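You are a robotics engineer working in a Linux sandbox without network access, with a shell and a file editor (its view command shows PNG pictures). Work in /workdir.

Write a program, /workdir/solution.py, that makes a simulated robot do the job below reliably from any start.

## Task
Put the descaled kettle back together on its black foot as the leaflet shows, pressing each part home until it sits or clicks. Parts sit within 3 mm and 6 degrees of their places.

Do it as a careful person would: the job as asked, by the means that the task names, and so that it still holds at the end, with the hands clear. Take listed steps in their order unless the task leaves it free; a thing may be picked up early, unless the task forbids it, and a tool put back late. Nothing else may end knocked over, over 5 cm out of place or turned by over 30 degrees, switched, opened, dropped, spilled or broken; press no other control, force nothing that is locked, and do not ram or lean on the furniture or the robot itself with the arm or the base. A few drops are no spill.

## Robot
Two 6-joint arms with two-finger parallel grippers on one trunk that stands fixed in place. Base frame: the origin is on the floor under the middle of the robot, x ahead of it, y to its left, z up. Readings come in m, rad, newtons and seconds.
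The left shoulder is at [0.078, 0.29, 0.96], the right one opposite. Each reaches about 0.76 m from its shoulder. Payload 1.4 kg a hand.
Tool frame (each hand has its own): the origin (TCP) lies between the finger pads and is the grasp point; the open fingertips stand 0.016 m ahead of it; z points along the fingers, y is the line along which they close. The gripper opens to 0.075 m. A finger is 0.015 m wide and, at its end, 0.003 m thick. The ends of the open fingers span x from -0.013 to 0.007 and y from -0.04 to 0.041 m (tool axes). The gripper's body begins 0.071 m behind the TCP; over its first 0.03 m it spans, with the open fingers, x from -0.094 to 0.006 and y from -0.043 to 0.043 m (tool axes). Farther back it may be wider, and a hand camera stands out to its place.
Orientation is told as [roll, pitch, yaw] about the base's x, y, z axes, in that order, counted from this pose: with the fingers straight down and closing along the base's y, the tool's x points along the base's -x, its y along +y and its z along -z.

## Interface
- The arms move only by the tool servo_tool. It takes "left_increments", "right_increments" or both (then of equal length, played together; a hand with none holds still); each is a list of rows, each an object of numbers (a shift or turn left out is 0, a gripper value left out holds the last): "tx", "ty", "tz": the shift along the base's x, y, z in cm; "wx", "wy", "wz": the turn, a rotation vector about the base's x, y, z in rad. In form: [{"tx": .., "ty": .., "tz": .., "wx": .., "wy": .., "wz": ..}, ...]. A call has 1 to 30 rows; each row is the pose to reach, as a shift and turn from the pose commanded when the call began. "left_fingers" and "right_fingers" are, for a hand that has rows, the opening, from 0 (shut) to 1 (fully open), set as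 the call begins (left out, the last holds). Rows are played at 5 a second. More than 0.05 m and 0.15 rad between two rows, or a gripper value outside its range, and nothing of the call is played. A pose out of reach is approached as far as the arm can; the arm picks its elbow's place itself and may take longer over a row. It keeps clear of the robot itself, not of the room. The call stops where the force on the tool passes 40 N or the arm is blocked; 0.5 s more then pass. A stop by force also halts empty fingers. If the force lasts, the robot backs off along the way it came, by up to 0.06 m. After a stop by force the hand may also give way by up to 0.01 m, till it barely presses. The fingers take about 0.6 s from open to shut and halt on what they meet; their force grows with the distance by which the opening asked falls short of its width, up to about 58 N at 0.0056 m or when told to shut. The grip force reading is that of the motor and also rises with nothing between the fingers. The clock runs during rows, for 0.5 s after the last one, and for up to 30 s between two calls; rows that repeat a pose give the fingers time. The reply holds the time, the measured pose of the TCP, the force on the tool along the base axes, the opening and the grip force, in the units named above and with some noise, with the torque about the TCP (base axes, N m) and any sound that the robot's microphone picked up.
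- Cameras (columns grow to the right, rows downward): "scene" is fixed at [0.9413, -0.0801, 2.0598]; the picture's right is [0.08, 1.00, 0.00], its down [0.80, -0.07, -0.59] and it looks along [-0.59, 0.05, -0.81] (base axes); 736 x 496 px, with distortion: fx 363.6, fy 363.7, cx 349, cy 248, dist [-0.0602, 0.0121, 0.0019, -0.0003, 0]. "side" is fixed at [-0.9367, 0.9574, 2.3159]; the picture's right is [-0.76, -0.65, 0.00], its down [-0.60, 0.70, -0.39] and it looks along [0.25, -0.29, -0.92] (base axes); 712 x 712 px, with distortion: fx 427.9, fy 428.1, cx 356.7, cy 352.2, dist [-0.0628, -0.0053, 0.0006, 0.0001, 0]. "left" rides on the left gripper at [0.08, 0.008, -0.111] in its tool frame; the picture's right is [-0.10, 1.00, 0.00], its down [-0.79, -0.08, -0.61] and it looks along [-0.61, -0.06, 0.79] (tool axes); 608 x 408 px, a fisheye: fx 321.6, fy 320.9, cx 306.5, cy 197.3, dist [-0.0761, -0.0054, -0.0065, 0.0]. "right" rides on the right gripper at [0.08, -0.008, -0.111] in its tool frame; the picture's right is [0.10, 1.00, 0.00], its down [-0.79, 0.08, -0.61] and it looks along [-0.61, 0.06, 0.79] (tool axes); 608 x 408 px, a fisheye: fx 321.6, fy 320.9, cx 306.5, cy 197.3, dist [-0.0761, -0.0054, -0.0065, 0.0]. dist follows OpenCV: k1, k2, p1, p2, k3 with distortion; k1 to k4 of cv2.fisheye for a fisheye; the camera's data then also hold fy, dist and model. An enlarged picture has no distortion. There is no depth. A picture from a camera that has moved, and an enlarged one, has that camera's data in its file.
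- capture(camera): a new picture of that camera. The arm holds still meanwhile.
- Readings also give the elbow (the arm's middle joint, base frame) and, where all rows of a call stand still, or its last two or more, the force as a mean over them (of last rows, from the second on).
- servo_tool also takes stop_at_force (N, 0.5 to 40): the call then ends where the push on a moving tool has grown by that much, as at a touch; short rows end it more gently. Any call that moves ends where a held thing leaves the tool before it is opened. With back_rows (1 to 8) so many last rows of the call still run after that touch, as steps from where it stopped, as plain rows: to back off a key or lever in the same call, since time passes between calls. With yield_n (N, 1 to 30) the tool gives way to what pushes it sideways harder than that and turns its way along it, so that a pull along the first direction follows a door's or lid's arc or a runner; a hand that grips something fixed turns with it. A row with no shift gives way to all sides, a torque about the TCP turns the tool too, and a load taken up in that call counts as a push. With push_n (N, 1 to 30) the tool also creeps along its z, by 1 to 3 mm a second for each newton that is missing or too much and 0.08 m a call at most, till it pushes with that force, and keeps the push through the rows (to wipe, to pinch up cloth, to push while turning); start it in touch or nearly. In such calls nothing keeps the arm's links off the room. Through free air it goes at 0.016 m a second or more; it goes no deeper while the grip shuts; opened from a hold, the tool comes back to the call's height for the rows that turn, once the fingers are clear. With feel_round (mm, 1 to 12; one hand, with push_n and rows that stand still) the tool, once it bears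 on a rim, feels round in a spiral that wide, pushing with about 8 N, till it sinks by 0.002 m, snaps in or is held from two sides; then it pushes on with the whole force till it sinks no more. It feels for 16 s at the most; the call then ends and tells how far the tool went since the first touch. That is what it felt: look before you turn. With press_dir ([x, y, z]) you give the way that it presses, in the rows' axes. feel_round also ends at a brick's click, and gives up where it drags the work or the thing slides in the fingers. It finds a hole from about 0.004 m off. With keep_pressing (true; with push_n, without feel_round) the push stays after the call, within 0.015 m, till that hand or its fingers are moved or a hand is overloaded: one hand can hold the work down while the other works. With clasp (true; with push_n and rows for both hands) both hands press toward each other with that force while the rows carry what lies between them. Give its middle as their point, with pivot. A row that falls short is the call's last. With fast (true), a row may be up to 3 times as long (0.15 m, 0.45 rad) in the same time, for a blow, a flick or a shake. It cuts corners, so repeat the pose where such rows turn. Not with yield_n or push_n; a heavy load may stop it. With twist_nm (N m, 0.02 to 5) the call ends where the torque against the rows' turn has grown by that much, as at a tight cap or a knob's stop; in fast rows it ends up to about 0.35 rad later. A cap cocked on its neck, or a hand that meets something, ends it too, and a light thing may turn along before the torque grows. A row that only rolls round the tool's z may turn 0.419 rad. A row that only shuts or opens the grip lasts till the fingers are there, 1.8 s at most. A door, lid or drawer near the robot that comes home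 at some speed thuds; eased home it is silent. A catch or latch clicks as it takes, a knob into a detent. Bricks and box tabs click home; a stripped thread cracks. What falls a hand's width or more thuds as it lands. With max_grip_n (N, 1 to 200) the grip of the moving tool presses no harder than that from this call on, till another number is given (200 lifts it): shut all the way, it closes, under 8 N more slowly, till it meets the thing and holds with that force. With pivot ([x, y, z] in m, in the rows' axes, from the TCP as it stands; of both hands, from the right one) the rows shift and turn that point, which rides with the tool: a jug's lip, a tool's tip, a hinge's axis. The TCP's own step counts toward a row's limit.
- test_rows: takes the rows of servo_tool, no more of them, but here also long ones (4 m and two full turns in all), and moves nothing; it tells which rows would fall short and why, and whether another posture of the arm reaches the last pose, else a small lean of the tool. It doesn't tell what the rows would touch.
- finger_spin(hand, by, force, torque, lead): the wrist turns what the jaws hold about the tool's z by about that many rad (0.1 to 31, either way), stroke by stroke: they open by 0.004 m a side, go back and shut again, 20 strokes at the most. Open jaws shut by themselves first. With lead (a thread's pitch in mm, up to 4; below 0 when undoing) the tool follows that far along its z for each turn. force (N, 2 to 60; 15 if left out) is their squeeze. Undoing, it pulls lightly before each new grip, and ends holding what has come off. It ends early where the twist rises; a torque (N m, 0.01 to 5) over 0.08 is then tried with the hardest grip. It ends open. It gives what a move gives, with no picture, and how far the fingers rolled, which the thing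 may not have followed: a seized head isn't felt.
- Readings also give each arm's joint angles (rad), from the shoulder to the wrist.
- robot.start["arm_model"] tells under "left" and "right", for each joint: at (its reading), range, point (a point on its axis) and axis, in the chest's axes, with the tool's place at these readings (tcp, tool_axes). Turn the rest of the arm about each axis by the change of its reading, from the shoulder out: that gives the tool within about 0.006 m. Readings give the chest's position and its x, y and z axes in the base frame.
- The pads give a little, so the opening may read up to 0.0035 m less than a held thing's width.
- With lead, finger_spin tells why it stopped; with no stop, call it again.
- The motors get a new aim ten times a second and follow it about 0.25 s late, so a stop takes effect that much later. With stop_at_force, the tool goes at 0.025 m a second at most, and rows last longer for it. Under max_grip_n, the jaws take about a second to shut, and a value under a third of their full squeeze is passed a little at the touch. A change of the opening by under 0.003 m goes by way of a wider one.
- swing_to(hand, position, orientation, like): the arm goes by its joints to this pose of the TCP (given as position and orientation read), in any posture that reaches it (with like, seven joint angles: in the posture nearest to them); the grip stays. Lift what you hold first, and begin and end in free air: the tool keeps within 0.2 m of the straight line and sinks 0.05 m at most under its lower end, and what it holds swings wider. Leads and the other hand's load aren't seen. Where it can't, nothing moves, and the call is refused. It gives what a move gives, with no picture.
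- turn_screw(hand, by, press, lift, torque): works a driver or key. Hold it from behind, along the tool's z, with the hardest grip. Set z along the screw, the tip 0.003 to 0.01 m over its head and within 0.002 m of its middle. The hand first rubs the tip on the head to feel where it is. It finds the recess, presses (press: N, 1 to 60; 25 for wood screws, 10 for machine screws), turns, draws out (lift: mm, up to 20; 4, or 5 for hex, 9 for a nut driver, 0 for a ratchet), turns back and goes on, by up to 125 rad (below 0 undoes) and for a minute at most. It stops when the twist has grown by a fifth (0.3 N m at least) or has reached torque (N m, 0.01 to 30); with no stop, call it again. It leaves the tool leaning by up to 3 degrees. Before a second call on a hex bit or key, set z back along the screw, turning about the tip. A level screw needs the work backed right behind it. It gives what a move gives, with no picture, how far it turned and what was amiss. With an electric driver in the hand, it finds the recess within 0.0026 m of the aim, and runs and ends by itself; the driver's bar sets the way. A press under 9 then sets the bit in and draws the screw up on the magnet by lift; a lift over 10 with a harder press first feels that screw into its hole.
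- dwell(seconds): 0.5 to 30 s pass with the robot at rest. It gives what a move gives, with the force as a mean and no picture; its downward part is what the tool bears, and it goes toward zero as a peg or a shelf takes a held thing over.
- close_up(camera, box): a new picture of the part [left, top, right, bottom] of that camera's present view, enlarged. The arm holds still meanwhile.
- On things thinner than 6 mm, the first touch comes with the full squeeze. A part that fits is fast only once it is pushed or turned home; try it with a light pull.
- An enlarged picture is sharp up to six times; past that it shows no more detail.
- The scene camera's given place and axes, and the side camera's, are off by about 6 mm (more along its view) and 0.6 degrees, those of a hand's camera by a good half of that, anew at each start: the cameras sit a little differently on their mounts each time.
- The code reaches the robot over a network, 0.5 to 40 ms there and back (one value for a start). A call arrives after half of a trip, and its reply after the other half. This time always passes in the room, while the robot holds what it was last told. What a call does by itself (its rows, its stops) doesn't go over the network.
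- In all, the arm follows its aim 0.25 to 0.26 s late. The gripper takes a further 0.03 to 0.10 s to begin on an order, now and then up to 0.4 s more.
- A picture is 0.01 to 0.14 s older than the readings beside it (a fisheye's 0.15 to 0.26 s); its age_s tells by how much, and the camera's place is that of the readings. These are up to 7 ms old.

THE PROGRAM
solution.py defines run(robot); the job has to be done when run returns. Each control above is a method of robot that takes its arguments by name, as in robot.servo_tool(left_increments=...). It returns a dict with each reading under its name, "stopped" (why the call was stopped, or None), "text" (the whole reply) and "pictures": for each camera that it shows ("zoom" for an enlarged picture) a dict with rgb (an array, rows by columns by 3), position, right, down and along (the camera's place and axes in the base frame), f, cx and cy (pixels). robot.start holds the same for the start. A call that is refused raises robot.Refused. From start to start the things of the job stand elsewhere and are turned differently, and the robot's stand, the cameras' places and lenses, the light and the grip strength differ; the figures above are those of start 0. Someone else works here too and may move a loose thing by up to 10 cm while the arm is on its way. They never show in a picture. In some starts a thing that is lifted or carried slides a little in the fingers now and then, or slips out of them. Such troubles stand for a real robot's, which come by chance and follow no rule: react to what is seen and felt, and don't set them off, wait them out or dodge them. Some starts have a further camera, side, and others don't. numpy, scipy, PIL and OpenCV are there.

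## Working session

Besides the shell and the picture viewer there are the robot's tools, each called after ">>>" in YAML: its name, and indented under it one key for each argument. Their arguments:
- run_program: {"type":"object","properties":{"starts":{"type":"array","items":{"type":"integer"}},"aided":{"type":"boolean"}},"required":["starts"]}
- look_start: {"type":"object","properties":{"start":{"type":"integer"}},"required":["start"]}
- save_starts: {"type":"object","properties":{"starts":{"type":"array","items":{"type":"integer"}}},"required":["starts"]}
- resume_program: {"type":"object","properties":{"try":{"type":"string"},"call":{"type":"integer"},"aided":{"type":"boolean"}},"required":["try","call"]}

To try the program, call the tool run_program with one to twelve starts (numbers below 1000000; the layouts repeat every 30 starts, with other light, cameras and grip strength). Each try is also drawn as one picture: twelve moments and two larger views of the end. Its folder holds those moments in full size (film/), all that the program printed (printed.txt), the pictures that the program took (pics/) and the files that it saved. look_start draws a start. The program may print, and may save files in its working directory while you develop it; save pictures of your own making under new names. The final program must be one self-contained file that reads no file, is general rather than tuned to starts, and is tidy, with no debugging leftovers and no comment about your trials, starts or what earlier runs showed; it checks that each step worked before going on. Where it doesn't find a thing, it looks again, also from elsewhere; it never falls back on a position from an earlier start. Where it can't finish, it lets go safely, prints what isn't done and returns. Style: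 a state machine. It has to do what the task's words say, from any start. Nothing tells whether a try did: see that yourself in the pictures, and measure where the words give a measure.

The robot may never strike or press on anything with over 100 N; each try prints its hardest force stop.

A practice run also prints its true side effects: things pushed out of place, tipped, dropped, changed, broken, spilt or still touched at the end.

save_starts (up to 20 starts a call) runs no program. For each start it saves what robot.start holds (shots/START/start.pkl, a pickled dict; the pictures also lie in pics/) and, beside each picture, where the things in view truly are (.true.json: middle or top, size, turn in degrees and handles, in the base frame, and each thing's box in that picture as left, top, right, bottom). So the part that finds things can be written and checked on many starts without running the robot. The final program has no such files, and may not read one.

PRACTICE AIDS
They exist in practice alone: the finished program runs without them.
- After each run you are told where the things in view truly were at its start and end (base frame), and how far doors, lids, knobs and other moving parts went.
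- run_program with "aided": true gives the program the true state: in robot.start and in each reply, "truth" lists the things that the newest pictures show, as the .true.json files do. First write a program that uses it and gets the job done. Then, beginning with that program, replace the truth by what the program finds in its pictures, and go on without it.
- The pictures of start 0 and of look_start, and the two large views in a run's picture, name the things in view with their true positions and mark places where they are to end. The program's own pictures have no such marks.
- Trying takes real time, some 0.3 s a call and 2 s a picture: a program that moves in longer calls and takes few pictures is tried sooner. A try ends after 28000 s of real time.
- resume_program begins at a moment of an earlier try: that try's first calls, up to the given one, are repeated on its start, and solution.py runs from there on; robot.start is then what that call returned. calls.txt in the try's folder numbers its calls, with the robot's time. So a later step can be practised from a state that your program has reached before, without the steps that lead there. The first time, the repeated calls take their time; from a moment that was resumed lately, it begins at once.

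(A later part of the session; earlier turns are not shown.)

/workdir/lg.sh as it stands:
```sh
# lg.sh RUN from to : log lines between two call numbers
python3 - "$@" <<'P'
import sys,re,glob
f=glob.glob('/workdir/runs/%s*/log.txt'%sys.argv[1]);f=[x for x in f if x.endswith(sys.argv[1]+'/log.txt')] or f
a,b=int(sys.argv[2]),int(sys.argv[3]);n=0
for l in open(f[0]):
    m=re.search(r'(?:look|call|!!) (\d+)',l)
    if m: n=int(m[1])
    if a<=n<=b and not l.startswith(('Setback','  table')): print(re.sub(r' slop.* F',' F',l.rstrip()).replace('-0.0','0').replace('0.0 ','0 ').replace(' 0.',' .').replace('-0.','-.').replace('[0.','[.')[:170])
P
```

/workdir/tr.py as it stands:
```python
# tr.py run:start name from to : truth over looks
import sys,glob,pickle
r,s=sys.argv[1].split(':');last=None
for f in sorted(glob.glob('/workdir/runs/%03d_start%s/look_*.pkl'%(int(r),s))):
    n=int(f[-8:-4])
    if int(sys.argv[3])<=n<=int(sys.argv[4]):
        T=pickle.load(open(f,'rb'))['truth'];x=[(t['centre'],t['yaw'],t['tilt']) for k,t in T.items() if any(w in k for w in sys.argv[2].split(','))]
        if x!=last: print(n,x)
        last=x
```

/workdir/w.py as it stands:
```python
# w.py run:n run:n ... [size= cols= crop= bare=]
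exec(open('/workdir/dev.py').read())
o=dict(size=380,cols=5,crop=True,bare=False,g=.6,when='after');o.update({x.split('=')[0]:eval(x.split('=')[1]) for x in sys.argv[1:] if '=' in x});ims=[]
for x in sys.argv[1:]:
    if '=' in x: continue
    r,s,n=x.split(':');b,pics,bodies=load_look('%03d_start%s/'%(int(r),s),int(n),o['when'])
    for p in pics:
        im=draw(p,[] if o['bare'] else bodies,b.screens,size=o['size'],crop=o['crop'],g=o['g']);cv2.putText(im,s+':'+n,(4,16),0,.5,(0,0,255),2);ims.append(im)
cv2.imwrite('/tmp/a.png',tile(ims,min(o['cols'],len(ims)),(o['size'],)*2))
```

```bash
cd /workdir && cat src/e_fit.py
```

```text
# ------------------------------------------------------------ pose fitting

def doubt(mm, degrees):
    """Covariance of a pose from its standard deviations (one number or one for each axis)."""
    return np.diag(np.r_[np.ones(3) * mm * MM, np.ones(3) * degrees * DEG] ** 2)


def into(T, covariance):
    """A pose covariance given in a parent's axes, in the axes of the pose T."""
    R = np.kron(np.eye(2), T[:3, :3])
    return R.T @ covariance @ R


def offset(A, B):
    """Shift and turn from A to B as one vector, in the axes of A."""
    D = inv(A) @ B
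    return np.r_[D[:3, 3], cv2.Rodrigues(D[:3, :3])[0].ravel()]


def nudged(T, step):
    return T @ pose(rot(step[3:]), step[:3])


class Frame:
    """An uncertain pose, fixed to a parent frame or to the base."""

    def __init__(self, local, parent=None, covariance=None, shape=None):
        self.local, self.parent, self.covariance, self.shape = local, parent, covariance, shape

    @property
    def T(self):
        return self.local if self.parent is None else self.parent.T @ self.local

    @property
    def middle(self):
        return carry(self.T, self.shape.middle)

    def line(self):
        return [self] + (self.parent.line() if self.parent else [])

    def hang(self, parent, T=None):
        T = self.T if T is None else T
        self.parent, self.local = parent, T if parent is None else inv(parent.T) @ T


class Picture:
    def __init__(self, data, frame, white):
        self.lens, self.frame, self.white = Lens(data), frame, np.asarray(white, np.float32)
        self.levels = [np.ascontiguousarray(data["rgb"], np.uint8)]
        for _ in range(4):
            self.levels.append(cv2.pyrDown(self.levels[-1]))
        self.axis, *corners = self.lens.rays(self.lens.size * np.array([(0.5, 0.5), (0, 0), (0, 1), (1, 0), (1, 1)]))
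        self.spread = math.acos(min(corners @ self.axis))
        self.blinds, self.shade, self.edge_maps = [], 0.0, {}

    @property
    def eye(self):
        return self.frame.T[:3, 3]

    def pixels(self, points):
        return self.lens.pixels(carry(inv(self.frame.T), points))

    def rays(self, pixels):
        return self.lens.rays(pixels) @ self.frame.T[:3, :3].T

    def holds(self, pixels, border=3):
        inside = ((pixels > border) & (pixels < self.lens.size - 1 - border)).all(-1)
        if self.lens.model == "fisheye":
            inside &= np.linalg.norm(pixels - self.lens.centre, axis=-1) < 0.49 * self.lens.size[0]
        return inside

    def scale(self, point):
        """Pixels to the metre at a point."""
        return self.lens.focal[0] / norm(point - self.eye)

    def edges(self, point, detail):
        """The edge map whose cells are about as large as some detail at a point."""
        level = int(np.clip(math.log2(detail * self.scale(point)), 0, 4))
        if level not in self.edge_maps:
            self.edge_maps[level] = EdgeMap(self, level)
        return self.edge_maps[level]

    def faces(self, body):
        """Whether any of a body may lie in the picture."""
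        middle = carry(inv(self.frame.T), body.middle)
        return (norm(middle) < body.shape.radius
                or math.acos(unit(middle) @ self.axis) < self.spread + math.asin(body.shape.radius / norm(middle)))

    def sample(self, pixels, level=0):
        image = self.levels[level]
        grid = np.clip(pixels.reshape(len(pixels), -1, 2) / 2 ** level, 0, np.array(image.shape[1::-1]) - 1).astype(np.float32)
        left, top, width, height = cv2.boundingRect(grid.reshape(-1, 2))
        values = cv2.remap(image[top:top + height + 1, left:left + width + 1].astype(np.float32), grid - np.float32([left, top]),
                           None, cv2.INTER_LINEAR, borderMode=cv2.BORDER_REPLICATE)
        return values.reshape(pixels.shape[:-1] + (3,))

    def open_to(self, points, screens):
        """Which points lie in the picture with none of the screening bodies in front of them."""
        free = self.holds(self.pixels(points))
        for body in self.blinds + screens:
            if not free.any():
                break
            back = inv(body.T)
            eye, own = carry(back, self.eye), carry(back, points[free])
            towards = body.shape.middle - eye
            if norm(towards) ** 2 - np.maximum(unit(own - eye) @ towards, 0).max() ** 2 < body.shape.radius ** 2:
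                free[free] = ~body.shape.hides(eye, own, slack=0.8 * MM)
        return free


class Match:
    """The picture's edges that lie near a body's visible edges."""

    CHOICES = 3

    def __init__(self, picture, body, screens, reach, spacing=5):
        self.picture, self.body = picture, body
        shape, T = body.shape, body.T
        self.scale = picture.scale(body.middle)
        self.reach = max(3.0, reach * self.scale)
        level = int(np.clip(math.ceil(math.log2(self.reach / 9)), 0, 4))
        stride = 2 ** level
        spacing = max(spacing * math.sqrt(stride) / self.scale, shape.radius / 40)
        index, points, outward, outline = shape.edges_from(carry(inv(T), picture.eye), spacing)
        points, outward = carry(T, points), outward @ T[:3, :3].T
        keep = picture.open_to(points, [s for s in screens if s is not body])
        border = keep & (outline | (shape.kind[index] == Shape.MARK))
        if border.any():
            pixels = picture.pixels(points)
            crowded = math.hypot(max(1.2 * self.reach, 4), spacing * self.scale / 2)
            keep &= border | (cKDTree(pixels[border]).query(pixels)[0] > crowded)
        self.index, points, outward, self.outline = index[keep], points[keep], outward[keep], outline[keep]
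        self.count = len(self.index)
        if not self.count:
            return
        self.origin = picture.pixels(points)
        along = (picture.pixels(points + shape.tangent[self.index] @ T[:3, :3].T * 1e-5) - self.origin) / 1e-5
        self.share = np.minimum(np.linalg.norm(along, axis=1) * np.maximum(shape.length[self.index], spacing), 12)
        along = unit(along)
        self.normal = along[:, ::-1] * [1, -1]
        self.normal *= np.sign(((picture.pixels(points + outward * 1e-5) - self.origin) * self.normal).sum(1, keepdims=True))
        half = math.ceil(self.reach / stride) + 3
        steps = np.arange(-half, half + 1) * stride
        grid = (self.origin[:, None, None] + steps[:, None, None] * self.normal[:, None, None]
                + np.array([-1.5, 0, 1.5])[:, None] * stride * along[:, None, None])
        self._choose(picture.sample(grid, level).mean(2), steps, stride)

    def _choose(self, profile, steps, stride):
        shape = self.body.shape
        change = profile[:, 2:] - profile[:, :-2]
        change = np.sqrt((change ** 2).mean(2) + 2 * change.var(2))
        before, peak, after = change[:, 1:-3], change[:, 2:-2], change[:, 3:-1]
        floor = 2.0 + 0.06 * profile[:, 3:-3].mean(2)
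        quality = np.where((peak >= before) & (peak > after), peak ** 2 / (peak ** 2 + floor ** 2), 0)
        plain, like = (likeness(profile / self.picture.white, shape.paint[self.index, None], shade) for shade in (0, self.picture.shade))
        inner, outer = np.maximum(like[:, :-6], like[:, 1:-5]), np.maximum(like[:, 6:], like[:, 5:-1])
        border = (self.outline | (shape.kind[self.index] == Shape.MARK))[:, None]
        quality *= np.where(border, (0.1 + 0.9 * inner) * (1 - 0.4 * plain[:, 6:]), 0.1 + 0.5 * np.minimum(inner, outer))
        brighter = (profile[:, 5:-1] - profile[:, 1:-5]).sum(2) > 0
        quality *= np.where((shape.paint[self.index, None] == PAINT_NAMES.index("hole")) & ~brighter, 0.2, 1)
        strength = quality * np.sqrt(peak / (peak + 6 * floor))
        best = np.argsort(-strength, axis=1)[:, :self.CHOICES]
        exact = steps[3:-3] + stride * 0.5 * (before - after) / np.minimum(before - 2 * peak + after, -1e-6)
        self.found, self.quality, self.strength = (np.take_along_axis(a, best, 1) for a in (exact, quality, strength))

    @property
    def grain(self):
        """How closely, in pixels, model and picture can be expected to agree."""
        return math.hypot(0.5, 0.15 * MM * self.scale)

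    def misses(self):
        T = self.body.T
        points = carry(T, self.body.shape.contour(carry(inv(T), self.picture.eye), self.index)[0])
        probes = points[:, None] + np.vstack([np.zeros(3), np.eye(3) * 1e-6])
        across = ((self.picture.pixels(probes) - self.origin[:, None]) * self.normal[:, None]).sum(2)
        return points, (across[:, 1:] - across[:, :1]) / 1e-6, across[:, :1] - self.found

    def pulls(self, slack):
        """Points, gradients, residuals and weights, with the choices weighed at a share of the reach."""
        points, gradient, misses = self.misses()
        width = max(1.3 * self.grain, slack * self.reach)
        belief = self.strength * np.exp(-0.5 * np.minimum((misses / width) ** 2, 60))
        total = belief.sum(1)
        weight = total / (total + 0.25) * self.share / 25 / max(self.grain, 0.3 * width) ** 2
        return points, gradient, (belief * misses).sum(1) / (total + 1e-30), weight

    def support(self):
        """Length of the visible edges, in pixels, and how much of it the picture bears out."""
        if not self.count:
            return 0.0, 0.0
        agree = (self.quality * np.exp(-0.5 * np.minimum((self.misses()[2] / (1.6 * self.grain)) ** 2, 60))).max(1)
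        border = self.outline | (self.body.shape.kind[self.index] == Shape.MARK)
        weight = self.share * np.where(border, 1, 0.4)
        return float(weight.sum()), float(weight @ np.minimum(agree / np.where(border, 0.7, 0.45), 1))


def levers(frame, points, gradient):
    """How the residuals change with a small shift and turn of a frame that carries the points."""
    T = frame.T
    return np.hstack([gradient @ T[:3, :3], np.cross(points - T[:3, 3], gradient) @ T[:3, :3]])


def fit(pictures, bodies, screens, free, reaches, priors=None, spacing=5, covariance=None, means=0.0):
    """Move the free frames until the bodies' edges agree with the pictures.

    The reaches (mm) tell, round by round, how far from each edge to look. Returns the last
    round's matches and the covariance of the free frames.
    """
    priors = priors or [frame.local for frame in free]
    slots = {id(frame): np.arange(6 * i, 6 * i + 6) for i, frame in enumerate(free)}
    certainty = np.linalg.inv(linalg.block_diag(*[frame.covariance for frame in free]) if covariance is None else covariance)
    matches, information = [], certainty
    for reach in reaches:
        matches = [Match(picture, body, screens, reach * MM, spacing) for picture in pictures for body in bodies
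                   if picture.faces(body)]
        matches = [match for match in matches if match.count]
        for slack in (0.6, 0.4, 0.25, 0.15):
            information = certainty.copy()
            pull = certainty @ (np.concatenate([offset(prior, frame.local) for prior, frame in zip(priors, free)]) - means)
            for match in matches:
                points, gradient, residual, weight = match.pulls(slack)
                seen, seeing = match.body.line(), match.picture.frame.line()
                movers = [(1 if frame in seen else -1, frame) for frame in free if (frame in seen) != (frame in seeing)]
                if movers:
                    J = np.hstack([sign * levers(frame, points, gradient) for sign, frame in movers])
                    rows = np.concatenate([slots[id(frame)] for _, frame in movers])
                    information[np.ix_(rows, rows)] += (J.T * weight) @ J
                    pull[rows] += J.T @ (weight * residual)
            step = -np.linalg.solve(information, pull)
            for frame in free:
                frame.local = nudged(frame.local, step[slots[id(frame)]])
    return matches, np.linalg.inv(information)


def score(matches, body=None):
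    """The share of a body's visible edges that the pictures bear out."""
    sums = np.sum([(1e-9, 0)] + [m.support() for m in matches if body is None or m.body is body], axis=0)
    return sums[1] / sums[0]


class EdgeMap:
    """How strongly a picture shows edges of each direction, for sliding outlines across it."""

    BINS, FULL, STRIP = 8, 127, 128

    def __init__(self, picture, level):
        self.picture, self.stride = picture, 2 ** level
        image = np.pad(picture.levels[level], ((4, 4), (0, 0), (0, 0)), "edge")
        self.maps = np.concatenate([self._strip(image[top:top + self.STRIP + 8])[:, 4:-4] for top in range(0, len(image) - 8, self.STRIP)], 1)
        self.maps[:, [0, -1]] = self.maps[:, :, [0, -1]] = 0

    def _strip(self, image):
        grey = image.mean(2, np.float32, keepdims=True)
        image = grey + 1.7 * (image - grey)
        dx, dy = (cv2.Sobel(image, cv2.CV_32F, *order) / 4 for order in ((1, 0), (0, 1)))
        xx, yy, xy = (dx * dx).mean(2), (dy * dy).mean(2), (dx * dy).mean(2)
        strength = self.FULL * (xx + yy) / (xx + yy + (3 + 0.1 * grey[..., 0]) ** 2)
        angle = np.arctan2(2 * xy, xx - yy)
        return np.stack([cv2.GaussianBlur(strength * (np.maximum(np.cos(angle - 2 * math.pi * b / self.BINS), 0) ** 2 - 0.15), (0, 0), 0.7)
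                         for b in range(self.BINS)]).round().astype(np.int8)

    def _directions(self, points, tangents, weights):
        pixels = self.picture.pixels(points)
        along = self.picture.pixels(points + tangents * 1e-5) - pixels
        weights = weights * np.linalg.norm(along, axis=1)
        bins = np.round(np.arctan2(along[:, 0], -along[:, 1]) / math.pi * self.BINS).astype(int) % self.BINS
        return pixels, bins, (weights / (weights.sum() + 1e-15) / self.FULL).astype(np.float32)

    def agreement(self, points, tangents, weights, shifts):
        """How well edge points agree after each of some shifts in space."""
        _, bins, weights = self._directions(points, tangents, weights)
        cells = np.round(self.picture.pixels(points + shifts[:, None]) / self.stride)
        columns, rows = np.moveaxis(np.clip(cells, 0, np.array(self.maps.shape[:0:-1]) - 1).astype(int), -1, 0)
        return self.maps[bins, rows, columns] @ weights

    def slide(self, points, tangents, weights, reach):
        """The shift in pixels, within the reach, at which edge points agree best, and how well."""
        pixels, bins, weights = self._directions(points, tangents, weights)
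        steps = np.arange(-math.ceil(reach / self.stride), math.ceil(reach / self.stride) + 1)
        _, height, width = self.maps.shape
        columns, rows = (np.clip(np.round(pixels[:, k, None] / self.stride).astype(int) + steps, 0, size - 1)
                         for k, size in enumerate((width, height)))
        cells = ((bins[:, None] * height + rows) * width)[:, :, None] + columns[:, None]
        total = np.tensordot(weights, self.maps.ravel().take(cells), 1)
        row, column = np.unravel_index(total.argmax(), total.shape)
        return np.array([steps[column], steps[row]]) * self.stride, float(total[row, column])


def outline_of(picture, bodies, screens, spacing):
    """Visible edge points of some bodies, about so many pixels apart, with tangents and weights."""
    rows = []
    for body in bodies:
        T, shape = body.T, body.shape
        index, points, _, outline = shape.edges_from(carry(inv(T), picture.eye), spacing / picture.scale(body.middle))
        points = carry(T, points)
        weights = np.where(outline | (shape.kind[index] == Shape.MARK), 1, 0.3)
        row = np.column_stack([points, shape.tangent[index] @ T[:3, :3].T, weights])
        rows.append(row if screens is None else row[picture.open_to(points, [s for s in screens if s is not body])])
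    rows = np.vstack(rows)
    return rows[:, :3], rows[:, 3:6], rows[:, 6]
```

```bash
cd /workdir && sh lg.sh 026_start10 195 340 | cut -c1-140 | grep -v "bear\|grip\|RECOVER"; python3 tr.py 26:10 thermostat 150 400
```

```text
== PRESS control block  call 197  t 387 cpu 80 MB 338
  look 199 g0/4 .82 .64 free d [.6 .1 -2.0] [-.2 0 .1] MISS [.1 .6 .1] [-.1 -.1 .1] F -2.1
== CHOOSE first thermostat  call 199  t 387 cpu 81 MB 338
first thermostat r1.4[16/7 20/4] pinch [ .   .  15.5] pad [ .  . 11.] from [ .22 -.33  .74] to [ .37 01  .76] rise 16 call 203
  look 208 g2/3 .44 .74 .75 .20 free d [1.4 1.2 -.1] [-.4 -2.2 18.7] F 2.4
  look 208 g2/7 .44 .74 .75 .20 free d [1.4 1.2 -.1] [-.4 -2.2 18.7] F 2.4
  look 208 g2/11 .44 .74 .75 .20 free d [1.4 1.2 -.1] [-.4 -2.2 18.7] F 2.4
!! 208 the first thermostat lies otherwise than was thought < take take _check_place
== CHOOSE first thermostat  call 209  t 413 cpu 85 MB 338
first thermostat r2.0[17/7 20/4] pinch [ .   .  15.5] pad [-3.5  .  12. ] from [ .22 -.33  .74] to [ .37 01  .76] rise 18 call 213
  look 215 g2/3 .14 .40 .00 .77 free d [1.1 -1.8 -.1] [1.2 -1.7 -25.7] F 1.5
  look 215 g2/7 .14 .40 .00 .77 free d [1.1 -1.8 -.1] [1.2 -1.7 -25.7] F 1.5
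  look 215 g2/11 .14 .40 .00 .77 free d [1.1 -1.8 -.1] [1.2 -1.7 -25.7] F 1.5
!! 215 the first thermostat is not where it was thought to be < take take _see_around
  look 219 g0/2 .54 .00 .00 .00 free d [0 0 .0] [0 0 .0] F 1.0
  look 219 g1/3 .77 free d [0 .3 -.1] [.5 .1 -6.6] F 1.0
  look 219 g6/7 .88 free d [-.2 .9 -.1] [0 0 21.3] F 1.0
  look 219 g6/11 .88 free d [-.2 .9 -.1] [0 0 21.3] F 1.0
== CHOOSE first thermostat  call 219  t 435 cpu 92 MB 338
first thermostat r2.1[21/7 20/4] pinch [ .   .  15.5] pad [ .  . 11.] from [ .22 -.33  .74] to [ .37 01  .76] rise 16 call 223
  look 226 g2/3 .32 .58 .00 .77 free d [.9 -1.9 -.1] [.7 -1.3 -23.6] F 2.4
  look 226 g2/7 .32 .58 .00 .77 free d [.9 -1.9 -.1] [.7 -1.3 -23.6] F 2.4
  look 226 g2/11 .32 .58 .00 .77 free d [.9 -1.9 -.1] [.7 -1.3 -23.6] F 2.4
!! 226 the first thermostat lies otherwise than was thought < take take _check_place
== CHOOSE first thermostat  call 227  t 453 cpu 97 MB 338
first thermostat r2.7[24/7 27/4] pinch [ .   .  15.5] pad [-6.  .  7.] from [ .22 -.33  .74] to [ .37 01  .76] rise 16 call 231
  look 233 g2/3 .25 .38 .00 .74 free d [0 .7 -.1] [-.9 -1.1 18.5] F 1.7
  look 233 g2/7 .25 .38 .00 .74 free d [0 .7 -.1] [-.9 -1.1 18.5] F 1.7
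  look 233 g2/11 .25 .38 .00 .74 free d [0 .7 -.1] [-.9 -1.1 18.5] F 1.7
!! 233 the first thermostat is not where it was thought to be < take take _see_around
  look 237 g0/2 .52 .00 .00 .00 free d [0 0 .0] [0 0 .0] F .9
  look 237 g0/3 .88 free d [-.4 1.2 -.1] [.4 .1 1.9] F .9
  look 237 g3/7 .98 free d [-1.3 2.2 -.1] [0 0 34.9] F .9
  look 237 g3/11 .98 free d [-1.3 2.2 -.1] [0 0 34.9] F .9
== CHOOSE first thermostat  call 237  t 477 cpu 106 MB 338
first thermostat r2.8[22/7 20/4] pinch [ .   .  15.5] pad [ .  . 11.] from [ .22 -.33  .74] to [ .37 01  .76] rise 16 call 241
  look 243 g2/3 .24 .33 .00 .72 free d [1.7 -1.5 -.1] [1.1 -1.0 -24.1] F 2.1
  look 243 g2/7 .24 .33 .00 .72 free d [1.7 -1.5 -.1] [1.1 -1.0 -24.1] F 2.1
  look 243 g2/11 .24 .33 .00 .72 free d [1.7 -1.5 -.1] [1.1 -1.0 -24.1] F 2.1
!! 243 the first thermostat is not where it was thought to be < take take _see_around
  look 247 g0/2 .54 .00 .00 .00 free d [0 0 .0] [0 0 .0] F .7
  look 247 g0/3 .93 free d [.6 .3 -.1] [.4 -.1 1.0] F .7
  look 247 g0/7 .93 free d [.6 .3 -.1] [.4 -.1 1.0] F .7
  look 247 g0/11 .93 free d [.6 .3 -.1] [.4 -.1 1.0] F .7
== CHOOSE first thermostat  call 247  t 504 cpu 115 MB 338
first thermostat r3.1[18/7 27/4] pinch [ .   .  15.5] pad [-6.  .  7.] from [ .22 -.33  .74] to [ .37 01  .76] rise 16 call 251
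  look 253 g2/3 .37 .59 .74 .13 free d [.5 -.7 0] [0 -1.1 -17.4] F 1.8
  look 253 g4/7 .29 .58 .76 .13 free d [.6 -1.4 -.2] [0 0 -36.7] F 1.8
  look 253 g4/11 .29 .58 .76 .13 free d [.6 -1.4 -.2] [0 0 -36.7] F 1.8
!! 253 the first thermostat lies otherwise than was thought < take take _check_place
== CHOOSE first thermostat  call 254  t 526 cpu 127 MB 338
first thermostat r3.5[17/7 27/4] pinch [ .   .  15.5] pad [-.  . 11.] from [ .22 -.33  .74] to [ .37 01  .76] rise 16 call 258
  look 260 g2/3 .30 .31 .80 .69 free d [-.4 .2 -.1] [-.7 .2 21.5] F 1.2
  look 260 g6/7 .28 .31 .80 .69 free d [-.8 .9 -.1] [0 0 34.8] F 1.2
  look 260 g6/11 .28 .31 .80 .69 free d [-.8 .9 -.1] [0 0 34.8] F 1.2
!! 260 the first thermostat is not where it was thought to be < take take _see_around
  look 264 g0/2 .53 .00 .00 .00 free d [0 0 .0] [0 0 .0] F .1
  look 264 g0/3 .82 free d [0 .6 -.1] [.3 0 8.4] F .1
  look 264 g0/7 .82 free d [0 .6 -.1] [.3 0 8.4] F .1
  look 264 g0/11 .82 free d [0 .6 -.1] [.3 0 8.4] F .1
== CHOOSE first thermostat  call 264  t 556 cpu 142 MB 338
first thermostat r3.9[24/7 27/4] pinch [ .   .  15.5] pad [-6.  .  7.] from [ .22 -.33  .74] to [ .37 01  .76] rise 16 call 268
  look 270 g2/3 .36 .33 .00 .71 free d [0 -1.3 -.1] [.5 .2 -11.4] F 2.1
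  look 270 g2/7 .36 .33 .00 .71 free d [0 -1.3 -.1] [.5 .2 -11.4] F 2.1
  look 270 g2/11 .36 .33 .00 .71 free d [0 -1.3 -.1] [.5 .2 -11.4] F 2.1
  look 273 g0/2 .63 free d [-2.1 -.9 .1] [-2.6 9.7 -2.1] F 1.5
!! 275 the first thermostat lies otherwise than was thought < take take _check_place
== CHOOSE first thermostat  call 276  t 594 cpu 159 MB 338
first thermostat r3.6[10/7 10/4] pinch [ .   .  15.5] pad [-3.5  .  12. ] from [ .22 -.33  .74] to [ .37 01  .76] rise 20 call 280
  look 282 g0/3 .74 .56 .78 .41 free d [-.7 .7 0] [0 -.1 0] F 1.9
  look 285 g0/2 .78 free d [.2 -.1 .2] [-.5 -.2 0] F 1.9
  look 291 g0/3 .74 held d [-.5 0 -.1] [.4 -.2 0] F -2.9
== PUT_IN first thermostat  call 291  t 626 cpu 173 MB 338
  look 297 g0/3 .72 .79 .64 held d [0 0 .0] [0 0 .0] MISS [0 1.3 22.7] [-.2 -.1 .0] F 1.7
  look 304 g0/3 .79 .76 .64 held d [.1 0 -.1] [0 0 .0] MISS [.3 -.3 11.3] [.1 -.3 .0] F -.4
  look 307 g0/3 .76 .76 .63 held d [0 0 -.1] [0 0 .0] MISS [-.2 .5 3.2] [.3 -.1 .0] F 2.3
   [308] heard: snap
== PRESS first thermostat  call 311  t 667 cpu 177 MB 338
  look 313 g0/4 .73 .81 .62 free d [0 .1 -.8] [.1 -.1 0] MISS [-.1 0 .1] [.2 .1 0] F -1.8
== CHOOSE second thermostat  call 313  t 667 cpu 179 MB 338
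second thermostat r1.6[9/7 20/4] pinch [ .   .  15.5] pad [-3.5  .  12. ] from [ .24 04  .74] to [ .39 02  .76] rise 18 call 317
  look 322 g0/3 .75 .59 .61 .57 free d [0 .1 .0] [-.1 .6 .2] F .4
  look 325 g0/2 .78 free d [-1.3 -1.5 .0] [-9.0 6.6 -.1] F 1.6
!! 327 the second thermostat lies otherwise than was thought < take take _check_place
== CHOOSE second thermostat  call 328  t 709 cpu 188 MB 338
second thermostat r1.2[0/7 0/4] pinch [ .   .  15.5] pad [ .  . 11.] from [ .24 04  .74] to [ .39 02  .76] rise 18 call 332
  look 334 g0/3 .75 .75 .62 .93 free d [-.4 -.5 -.2] [-.3 .4 0] F .3
  look 337 g0/2 .82 free d [-.3 -.1 .3] [-.3 0 .0] F .8
155 [([0.226, -0.332, 0.749], -83.0, 0)]
291 [([0.227, -0.332, 0.77], -83.0, 0)]
297 [([0.373, -0.011, 0.79], 168.0, 1)]
304 [([0.373, -0.013, 0.778], 168.0, 1)]
307 [([0.373, -0.012, 0.77], 168.0, 0)]
313 [([0.372, -0.012, 0.767], 168.0, 0)]
359 [([0.373, -0.013, 0.767], 168.0, 0)]
365 [([0.372, -0.012, 0.767], 168.0, 0)]
396 [([0.371, -0.012, 0.767], 168.0, 0)]
```

```bash
cd /workdir && python3 w.py 26:10:215 26:10:233 26:10:270 26:10:325 crop=False size=450 cols=4; cp /tmp/a.png /tmp/b.png;  python3 w.py 26:10:215 26:10:233 26:10:273 26:10:325 size=450 cols=4; python3 -c "
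import cv2,numpy as np
a=cv2.imread('/tmp/b.png')[:450];b=cv2.imread('/tmp/a.png');cv2.imwrite('/tmp/a.png',np.vstack([a,b]))"
```

```text
(no output)
```

View /tmp/a.png

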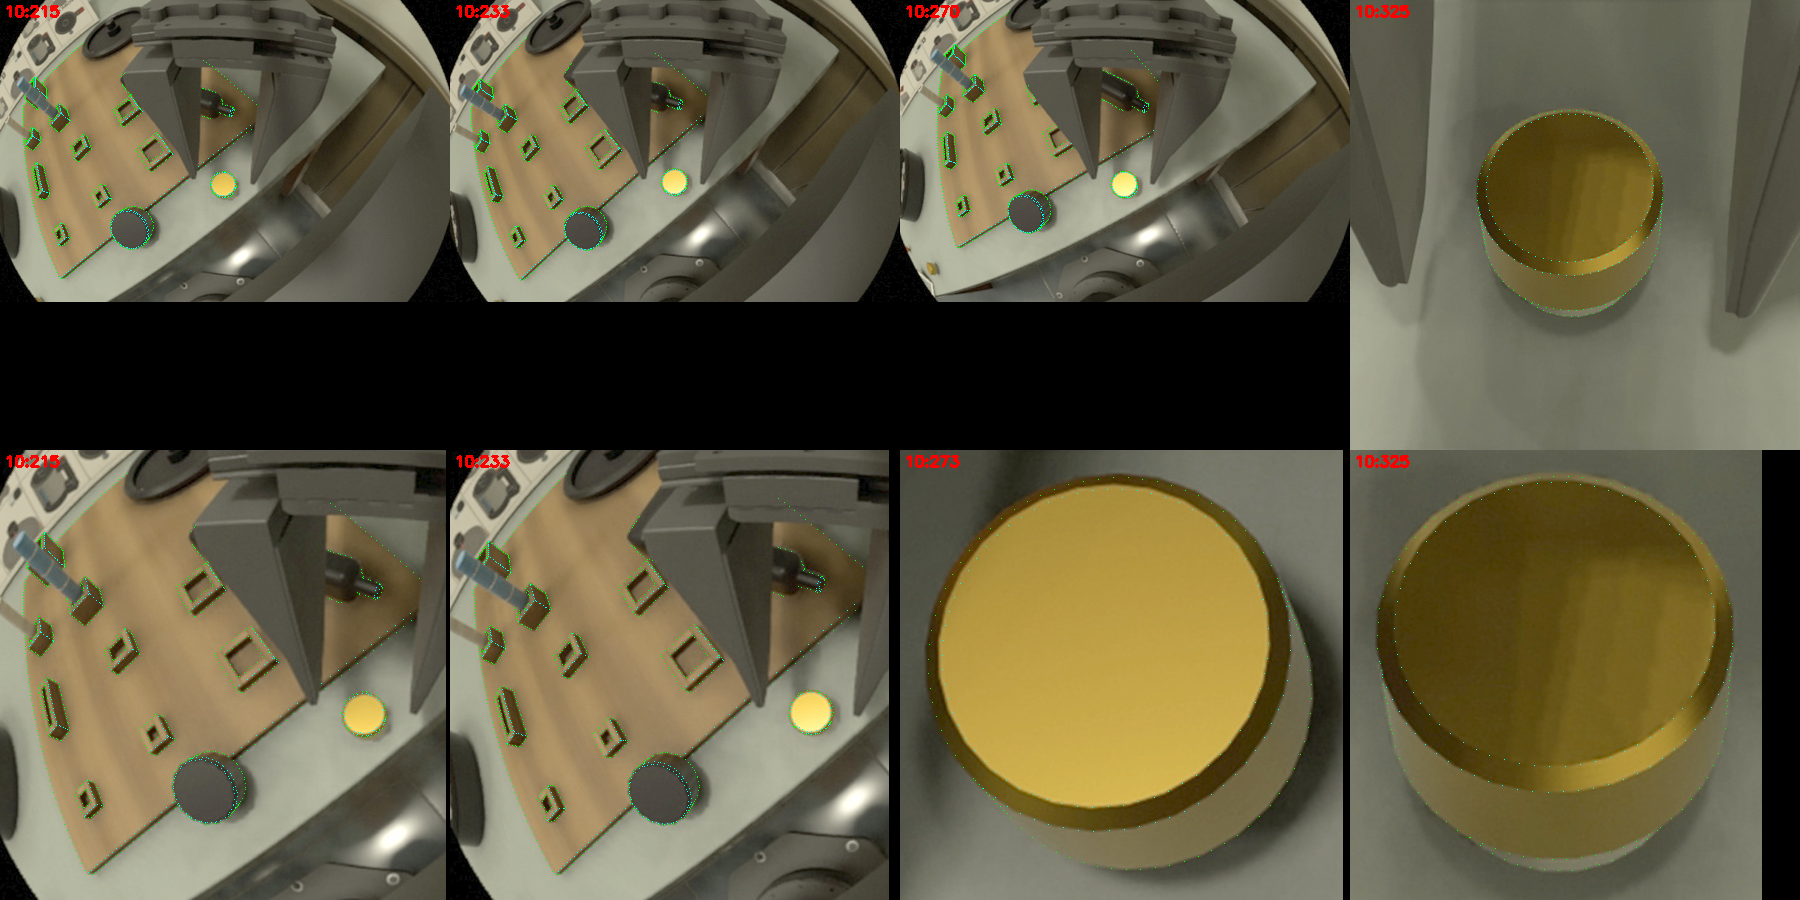

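```bash
cd /workdir && sh lg.sh 026_start11 985 1075 | cut -c1-170; grep -n "^101[0-9]\|^100[5-9]" runs/026_start11/calls.txt | cut -c1-200; sed -n '1005,1016p' runs/026_start11/calls.txt | cut -c1-200
```

```text
  look 986 g0/3 .53 .75 .76 .75 held d [0 0 0] [0 -.2 .0] MISS [1.3 -.8 10.8] [-1.2 -.2 .0] F -1.2
  look 995 g0/3 .52 .73 .75 .76 held d [0 0 .0] [0 -.1 .0] MISS [-1.3 -.9 11.3] [-.7 .7 0] F -.1
  bear 0: Fz 1.2 short [-.2 .4 4.9]
  look 998 g0/3 .50 .59 .77 .76 held d [.1 0 -.1] [0 .1 .0] MISS [-1.2 -.4 7.5] [.1 -.1 0] F 1.2
  look 998 g0/11 .50 .59 .77 .76 held d [.1 0 -.1] [0 .1 .0] MISS [-1.2 -.4 7.5] [.1 -.1 0] F 1.2
  rub: Fz 3.6 short [1.5 2.1 .0]
  look 1001 g0/3 .45 .52 .76 .83 held d [-.2 0 .2] [0 0 0] MISS [-.5 -1.1 6.3] [1.1 -.4 0] F 3.6
  look 1001 g0/11 .45 .52 .76 .83 held d [-.2 0 .2] [0 0 0] MISS [-.5 -1.1 6.3] [1.1 -.4 0] F 3.6
  look 1004 g0/3 .47 .76 .75 .76 held d [0 0 0] [0 0 0] MISS [.6 .8 12.7] [.7 -.4 0] F -2.3
!! 1005 the pilot lens does not go in < put_in put_in _enter
== RECOVER pilot lens  call 1005  t 1809 cpu 267 MB 297
== CHOOSE pilot lens  call 1008  t 1818 cpu 267 MB 297
pilot lens r0.3[None 31/7] pinch [-.2  3.6 21.5] pad [. . .] from [.42 .05 .93] to [ .33 -.18  .74] rise 22 call 1008
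  look 1011 g0/3 .33 held d [-.1 0 .1] [0 -.4 .0] F 1.5
  look 1011 g0/7 .33 held d [-.1 0 .1] [0 -.4 .0] F 1.5
  bear 1: Fz 8.5 short [-1.7 -1.5 3.1]
   [1014] stops so far: 1, the hardest at 40 N | stopped in row 1 (right hand): the force on the tool passed its limit at 40 N (the readings are from after the stop); the
!! 1014 the right arm was stopped: stopped in row 1 (right hand): the force on the tool passed its limit at 40 N (the readings are from after the stop); the commanded pos
== RECOVER pilot lens  call 1014  t 1841 cpu 272 MB 297
   [1015] stops so far: 1, the hardest at 40 N
== CHOOSE pilot lens  call 1016  t 1846 cpu 272 MB 297
pilot lens r3.0[20/7 20/4] pinch [ .   .  14.3] pad [ 2.5  .  12. ] from [ .32 -.18  .74] to [.42 .04 .91] rise 16 call 1019
  look 1021 g0/3 .81 .44 .00 .00 free d [-.4 1.1 0] [-.4 -.3 .0] F 1.3
  look 1025 g0/2 .68 free d [-.1 0 .5] [.6 -.2 -.1] F .8
  grip 10.8 force 28
  look 1031 g0/3 .73 held d [.1 .5 -.8] [-.5 0 .2] F -1.9
== PUT_IN pilot lens  call 1031  t 1868 cpu 275 MB 297
  look 1036 g2/3 .83 .74 .50 .29 held d [.5 -.3 -.3] [.6 .6 .1] MISS [-1.5 3.0 20.3] [.2 2.4 0] F -1.1
  look 1046 g0/3 .77 .76 .49 .25 held d [.1 0 -.4] [-.1 -.2 .0] MISS [0 -.4 10.8] [-.2 .3 0] F -.6
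  bear 0: Fz 1.9 short [.1 .1 1.9]
  look 1049 g0/3 .79 .72 .51 .24 held d [.1 -.1 -.1] [.1 -.2 0] MISS [-.1 -.2 4.1] [-.1 .7 0] F 1.9
  bear 0: Fz .1 short [0 -.2 1.8]
== PRESS pilot lens  call 1052  t 1906 cpu 279 MB 297
  look 1054 g0/4 .87 .89 .56 .25 free d [-.2 -.1 -3.3] [.9 0 .0] MISS [0 -.2 1.0] [.3 .9 0] F -1.4
  look 1057 g0/4 .87 .65 .57 .38 free d [-.1 -.2 -.2] [-.8 0 .0] MISS [.1 -.2 .7] [-.1 -.3 .0] F -1.8
   [1059] heard: snap | stops so far: 1, the hardest at 40 N
  bear 4: Fz 5.9 short [.7 -.1 -1.7]
  look 1061 g0/4 .84 .66 .58 .37 free d [0 -.1 -.7] [-.8 .4 0] MISS [.2 -.1 0] [-.7 -.8 .0] F -2.2
== CHOOSE lid  call 1061  t 1925 cpu 283 MB 297
lid r1.1[25/7 27/4] pinch [ .  . 25.] pad [ .  . 11.] from [ .53 -.57  .75] to [ .39 03  .9 ] rise 20 call 1064
  look 1067 g0/3 .68 .56 .00 free d [-.5 .3 .3] [.3 -.4 -.1] F .9
  look 1072 g0/2 .66 free d [-.4 .1 .0] [.2 .5 .1] F 1.9
  grip 12.7 force 32
1005:1005 1808.9 s servo_tool
1006:1006 1809.8 s servo_tool
1007:1007 1816.4 s servo_tool
1008:1008 1818.3 s servo_tool
1009:1009 1829.7 s servo_tool
1010:1010 1835.0 s servo_tool
1011:1011 1835.1 s close_up
1012:1012 1837.7 s servo_tool
1013:1013 1839.8 s servo_tool
1014:1014 1840.6 s servo_tool
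1015:1015 1845.6 s servo_tool
1016:1016 1846.4 s swing_to
1017:1017 1846.4 s close_up
1018:1018 1846.5 s close_up
1019:1019 1846.5 s close_up
1005 1808.9 s servo_tool
1006 1809.8 s servo_tool
1007 1816.4 s servo_tool
1008 1818.3 s servo_tool
1009 1829.7 s servo_tool
1010 1835.0 s servo_tool
1011 1835.1 s close_up
1012 1837.7 s servo_tool
1013 1839.8 s servo_tool
1014 1840.6 s servo_tool
1015 1845.6 s servo_tool
1016 1846.4 s swing_to
```

```bash
cd /workdir && sh lg.sh 026_start11 815 985 | cut -c1-150 | grep -v "g0/11"; python3 w.py 26:11:1011 26:11:998 26:11:1049 size=440 cols=5
```

```text
  look 816 g0/3 .63 .62 .82 .38 held d [0 0 -.1] [0 .1 .0] MISS [1.0 -.2 6.8] [1.0 -.7 .0] F 4.1
  rub: Fz 2.7 short [-.3 0 1.4]
  look 819 g0/3 .58 .60 .81 .37 held d [-.1 0 .1] [0 0 .0] MISS [-.1 -.7 6.6] [-.5 -.1 .0] F 2.7
  look 822 g0/3 .63 .72 .62 .39 held d [0 0 -.2] [0 -.2 .0] MISS [-.4 -.3 8.4] [-1.0 0 .0] F -2.3
  look 829 g0/3 .61 .78 .61 .41 held d [.1 0 -.1] [.1 0 0] MISS [-.2 -.5 11.5] [-.3 .3 0] F -1.1
  look 832 g0/3 .60 .79 .61 .41 held d [0 0 0] [0 -.1 0] MISS [-1.0 0 11.5] [-.1 .3 0] F -.5
  bear 0: Fz 4.8 short [2.8 3.2 3.0]
  look 835 g1/3 .60 .60 .80 .48 held d [-.1 0 .1] [-.1 -.2 .0] MISS [-.5 .1 6.2] [2.0 -1.4 .0] F 4.8
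  look 835 g1/11 .60 .60 .80 .48 held d [-.1 0 .1] [-.1 -.2 .0] MISS [-.5 .1 6.2] [2.0 -1.4 .0] F 4.8
  rub: Fz 1.9 short [.9 1.3 1.2]
  look 838 g0/3 .54 .61 .82 .37 held d [-.1 0 .1] [0 -.3 .0] MISS [-.5 -.5 6.5] [.1 -1.0 .0] F 1.9
  look 841 g0/3 .56 .78 .81 .40 held d [0 0 0] [0 -.1 0] MISS [1.4 3.5 11.3] [-1.2 -.2 .0] F -1.4
  look 846 g0/3 .60 .80 .79 .40 held d [.1 0 -.2] [0 .1 .0] MISS [.7 -.9 11.2] [-.9 .6 0] F .2
  bear 0: Fz 2.2 short [0 .2 4.6]
  look 849 g0/3 .62 .68 .80 .38 held d [.2 0 0] [0 .5 0] MISS [.4 -.7 7.0] [-.2 .2 0] F 2.2
  rub: Fz 3.0 short [-.2 .7 .7]
  look 852 g0/3 .63 .68 .82 .38 held d [0 0 .1] [0 .1 .0] MISS [.4 -.5 6.6] [.4 -.1 .0] F 3.0
  look 855 g0/3 .60 .80 .78 .40 held d [-.1 0 -.1] [0 -.2 .0] MISS [.9 -.1 12.1] [.8 -.1 .0] F -2.6
  look 859 g0/3 .60 .81 .79 .40 held d [0 0 .1] [0 0 0] MISS [-.3 1.2 12.4] [.6 0 0] F -.4
  bear 0: Fz 3.6 short [.4 1.7 5.8]
  look 862 g0/3 .62 .74 .80 .38 held d [0 0 .0] [0 0 .0] MISS [1.2 2.8 8.9] [.4 -.5 .0] F 3.6
  rub: Fz 2.2 short [.5 -1.4 -.5]
  look 865 g0/3 .60 .67 .81 .38 held d [.1 0 0] [0 .3 0] MISS [.6 -.8 6.9] [-.4 .5 0] F 2.2
  look 868 g0/3 .58 .83 .77 .40 held d [-.1 0 .1] [.1 -.2 0] MISS [1.3 0 12.7] [-.1 .2 0] F -2.3
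  look 873 g0/3 .60 .78 .79 .41 held d [0 0 -.1] [0 0 0] MISS [-.7 -1.1 11.5] [-.5 .6 0] F .0
  bear 0: Fz 1.7 short [.6 .9 4.6]
  look 876 g0/3 .64 .69 .81 .38 held d [.1 0 0] [0 .2 0] MISS [-.8 .1 6.9] [.1 -.3 .0] F 1.7
  rub: Fz 1.6 short [0 .9 -.4]
  look 879 g0/3 .64 .65 .82 .39 held d [0 0 .1] [0 .1 .0] MISS [-.7 -.3 6.4] [.5 .2 0] F 1.6
  look 882 g0/3 .64 .76 .78 .39 held d [-.1 0 .1] [0 -.1 0] MISS [-1.0 -.4 10.1] [.6 .1 0] F -1.7
!! 883 the pilot lens does not go in < put_in put_in _enter
== RECOVER pilot lens  call 883  t 1620 cpu 220 MB 297
== CHOOSE pilot lens  call 886  t 1629 cpu 220 MB 297
pilot lens r5.2[None 31/4] pinch [-.13  3.65 21.51] pad [. . .] from [.42 .03 .93] to [.42 .03 .91] rise 16 call 886
== PUT_IN pilot lens  call 886  t 1629 cpu 221 MB 297
  look 891 g0/3 .49 .84 .78 .78 held d [.1 0 -.1] [.1 0 0] MISS [4.9 .7 24.2] [0 -.6 .0] F -1.1
  look 895 g0/3 .51 .72 .79 .76 held d [0 0 -.1] [0 -.1 0] MISS [-1.0 .7 11.4] [0 0 .0] F .3
  look 898 g0/3 .50 .72 .79 .78 held d [0 0 .0] [0 -.1 .0] MISS [.3 -.3 11.4] [0 -.2 .0] F -.3
  bear 0: Fz 3.1 short [.9 1.2 4.2]
  look 901 g0/3 .48 .59 .78 .77 held d [.1 0 .0] [0 .3 0] MISS [.8 .5 7.3] [-.1 0 .0] F 3.1
  rub: Fz 3.0 short [-.1 0 1.2]
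  look 904 g0/3 .49 .55 .78 .77 held d [0 0 .0] [0 0 0] MISS [.5 -.5 6.5] [.3 -.1 .0] F 3.0
  look 907 g0/3 .49 .75 .78 .78 held d [-.1 0 0] [0 -.2 .0] MISS [1.3 .3 13.4] [.5 -.2 .0] F -2.2
  look 913 g0/3 .49 .76 .79 .79 held d [0 0 .0] [0 -.3 0] MISS [-1.4 .2 12.9] [0 -.3 .0] F -1.5
  look 921 g0/3 .50 .74 .78 .77 held d [0 0 .0] [0 -.1 .0] MISS [0 -.7 12.1] [.2 -.3 .0] F -.7
  bear 0: Fz 2.9 short [1.1 1.8 3.5]
  look 924 g0/3 .46 .48 .79 .76 held d [-.1 0 .1] [0 -.1 .0] MISS [0 -.2 6.2] [1.2 -.6 .0] F 2.9
  rub: Fz 4.6 short [.7 1.4 1.2]
  look 927 g0/3 .46 .50 .79 .76 held d [0 0 .2] [0 .3 0] MISS [-.5 -.6 6.3] [-.6 -.5 .0] F 4.6
  look 930 g0/3 .51 .74 .79 .78 held d [.1 0 -.2] [0 -.2 0] MISS [.5 .6 11.4] [-1.0 -.5 .0] F -1.9
  look 934 g0/3 .49 .73 .78 .78 held d [.1 0 -.1] [0 -.1 .0] MISS [1.5 .2 12.0] [-.1 .1 0] F -.3
  bear 0: Fz 2.0 short [.5 .2 5.3]
  look 937 g0/3 .48 .61 .79 .76 held d [.1 0 -.2] [0 .2 .0] MISS [1.5 .2 7.5] [.2 -.2 .0] F 2.0
  rub: Fz 1.4 short [-1.3 1.9 -.6]
  look 940 g1/3 .46 .56 .78 .78 held d [-.2 0 .2] [0 -.1 .0] MISS [-.5 -1.4 6.1] [.6 .2 0] F 1.4
  look 940 g1/11 .46 .56 .78 .78 held d [-.2 0 .2] [0 -.1 .0] MISS [-.5 -1.4 6.1] [.6 .2 0] F 1.4
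  look 943 g0/3 .52 .73 .59 .78 held d [.1 0 -.1] [0 -.1 0] MISS [-.1 -.3 11.0] [.3 .2 0] F -1.8
  look 949 g0/3 .51 .67 .79 .79 held d [0 0 0] [0 -.1 0] MISS [-.3 .2 11.4] [.2 .2 0] F -.4
  bear 0: Fz 4.7 short [.7 .5 4.2]
  look 952 g0/3 .49 .58 .59 .77 held d [.2 0 -.2] [0 .2 0] MISS [.3 .2 7.5] [.1 -.5 .0] F 4.7
  rub: Fz 4.4 short [.3 2.3 1.0]
  look 955 g0/3 .48 .58 .77 .83 held d [.1 0 0] [0 .2 0] MISS [-1.0 -.3 7.1] [.4 .3 0] F 4.4
  look 958 g0/3 .52 .72 .76 .73 held d [-.1 0 .0] [0 -.1 .0] MISS [-.5 .7 10.6] [-.2 .3 0] F -2.3
  look 963 g0/3 .50 .72 .76 .75 held d [0 0 .0] [0 -.1 0] MISS [.7 -.7 12.5] [-.3 0 .0] F .1
  bear 0: Fz 1.5 short [.2 -.2 4.9]
  look 966 g0/3 .50 .55 .76 .75 held d [-.1 0 .3] [0 .2 0] MISS [.8 -1.6 6.8] [.1 -.2 .0] F 1.5
  rub: Fz 3.7 short [.8 3.1 .3]
  look 969 g0/3 .48 .55 .76 .74 held d [-.1 0 .1] [0 0 .0] MISS [.1 -1.3 6.5] [.6 -.3 .0] F 3.7
  look 972 g0/3 .49 .76 .75 .74 held d [0 0 0] [0 -.2 0] MISS [1.5 .7 12.5] [.4 -.5 .0] F -1.6
  look 977 g0/3 .50 .78 .76 .74 held d [0 0 .0] [0 -.1 0] MISS [.4 1.4 12.5] [.5 -.5 .0] F .0
  bear 0: Fz 4.5 short [.9 .7 5.3]
  look 980 g0/3 .54 .70 .77 .75 held d [0 0 -.1] [-.1 -.3 .0] MISS [.8 1.7 8.6] [.8 -.4 0] F 4.5
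  rub: Fz 3.8 short [.5 -.6 .2]
  look 983 g0/3 .50 .63 .77 .76 held d [.2 0 -.1] [0 .5 0] MISS [1.2 -1.3 7.5] [-1.2 -.2 .0] F 3.8
```

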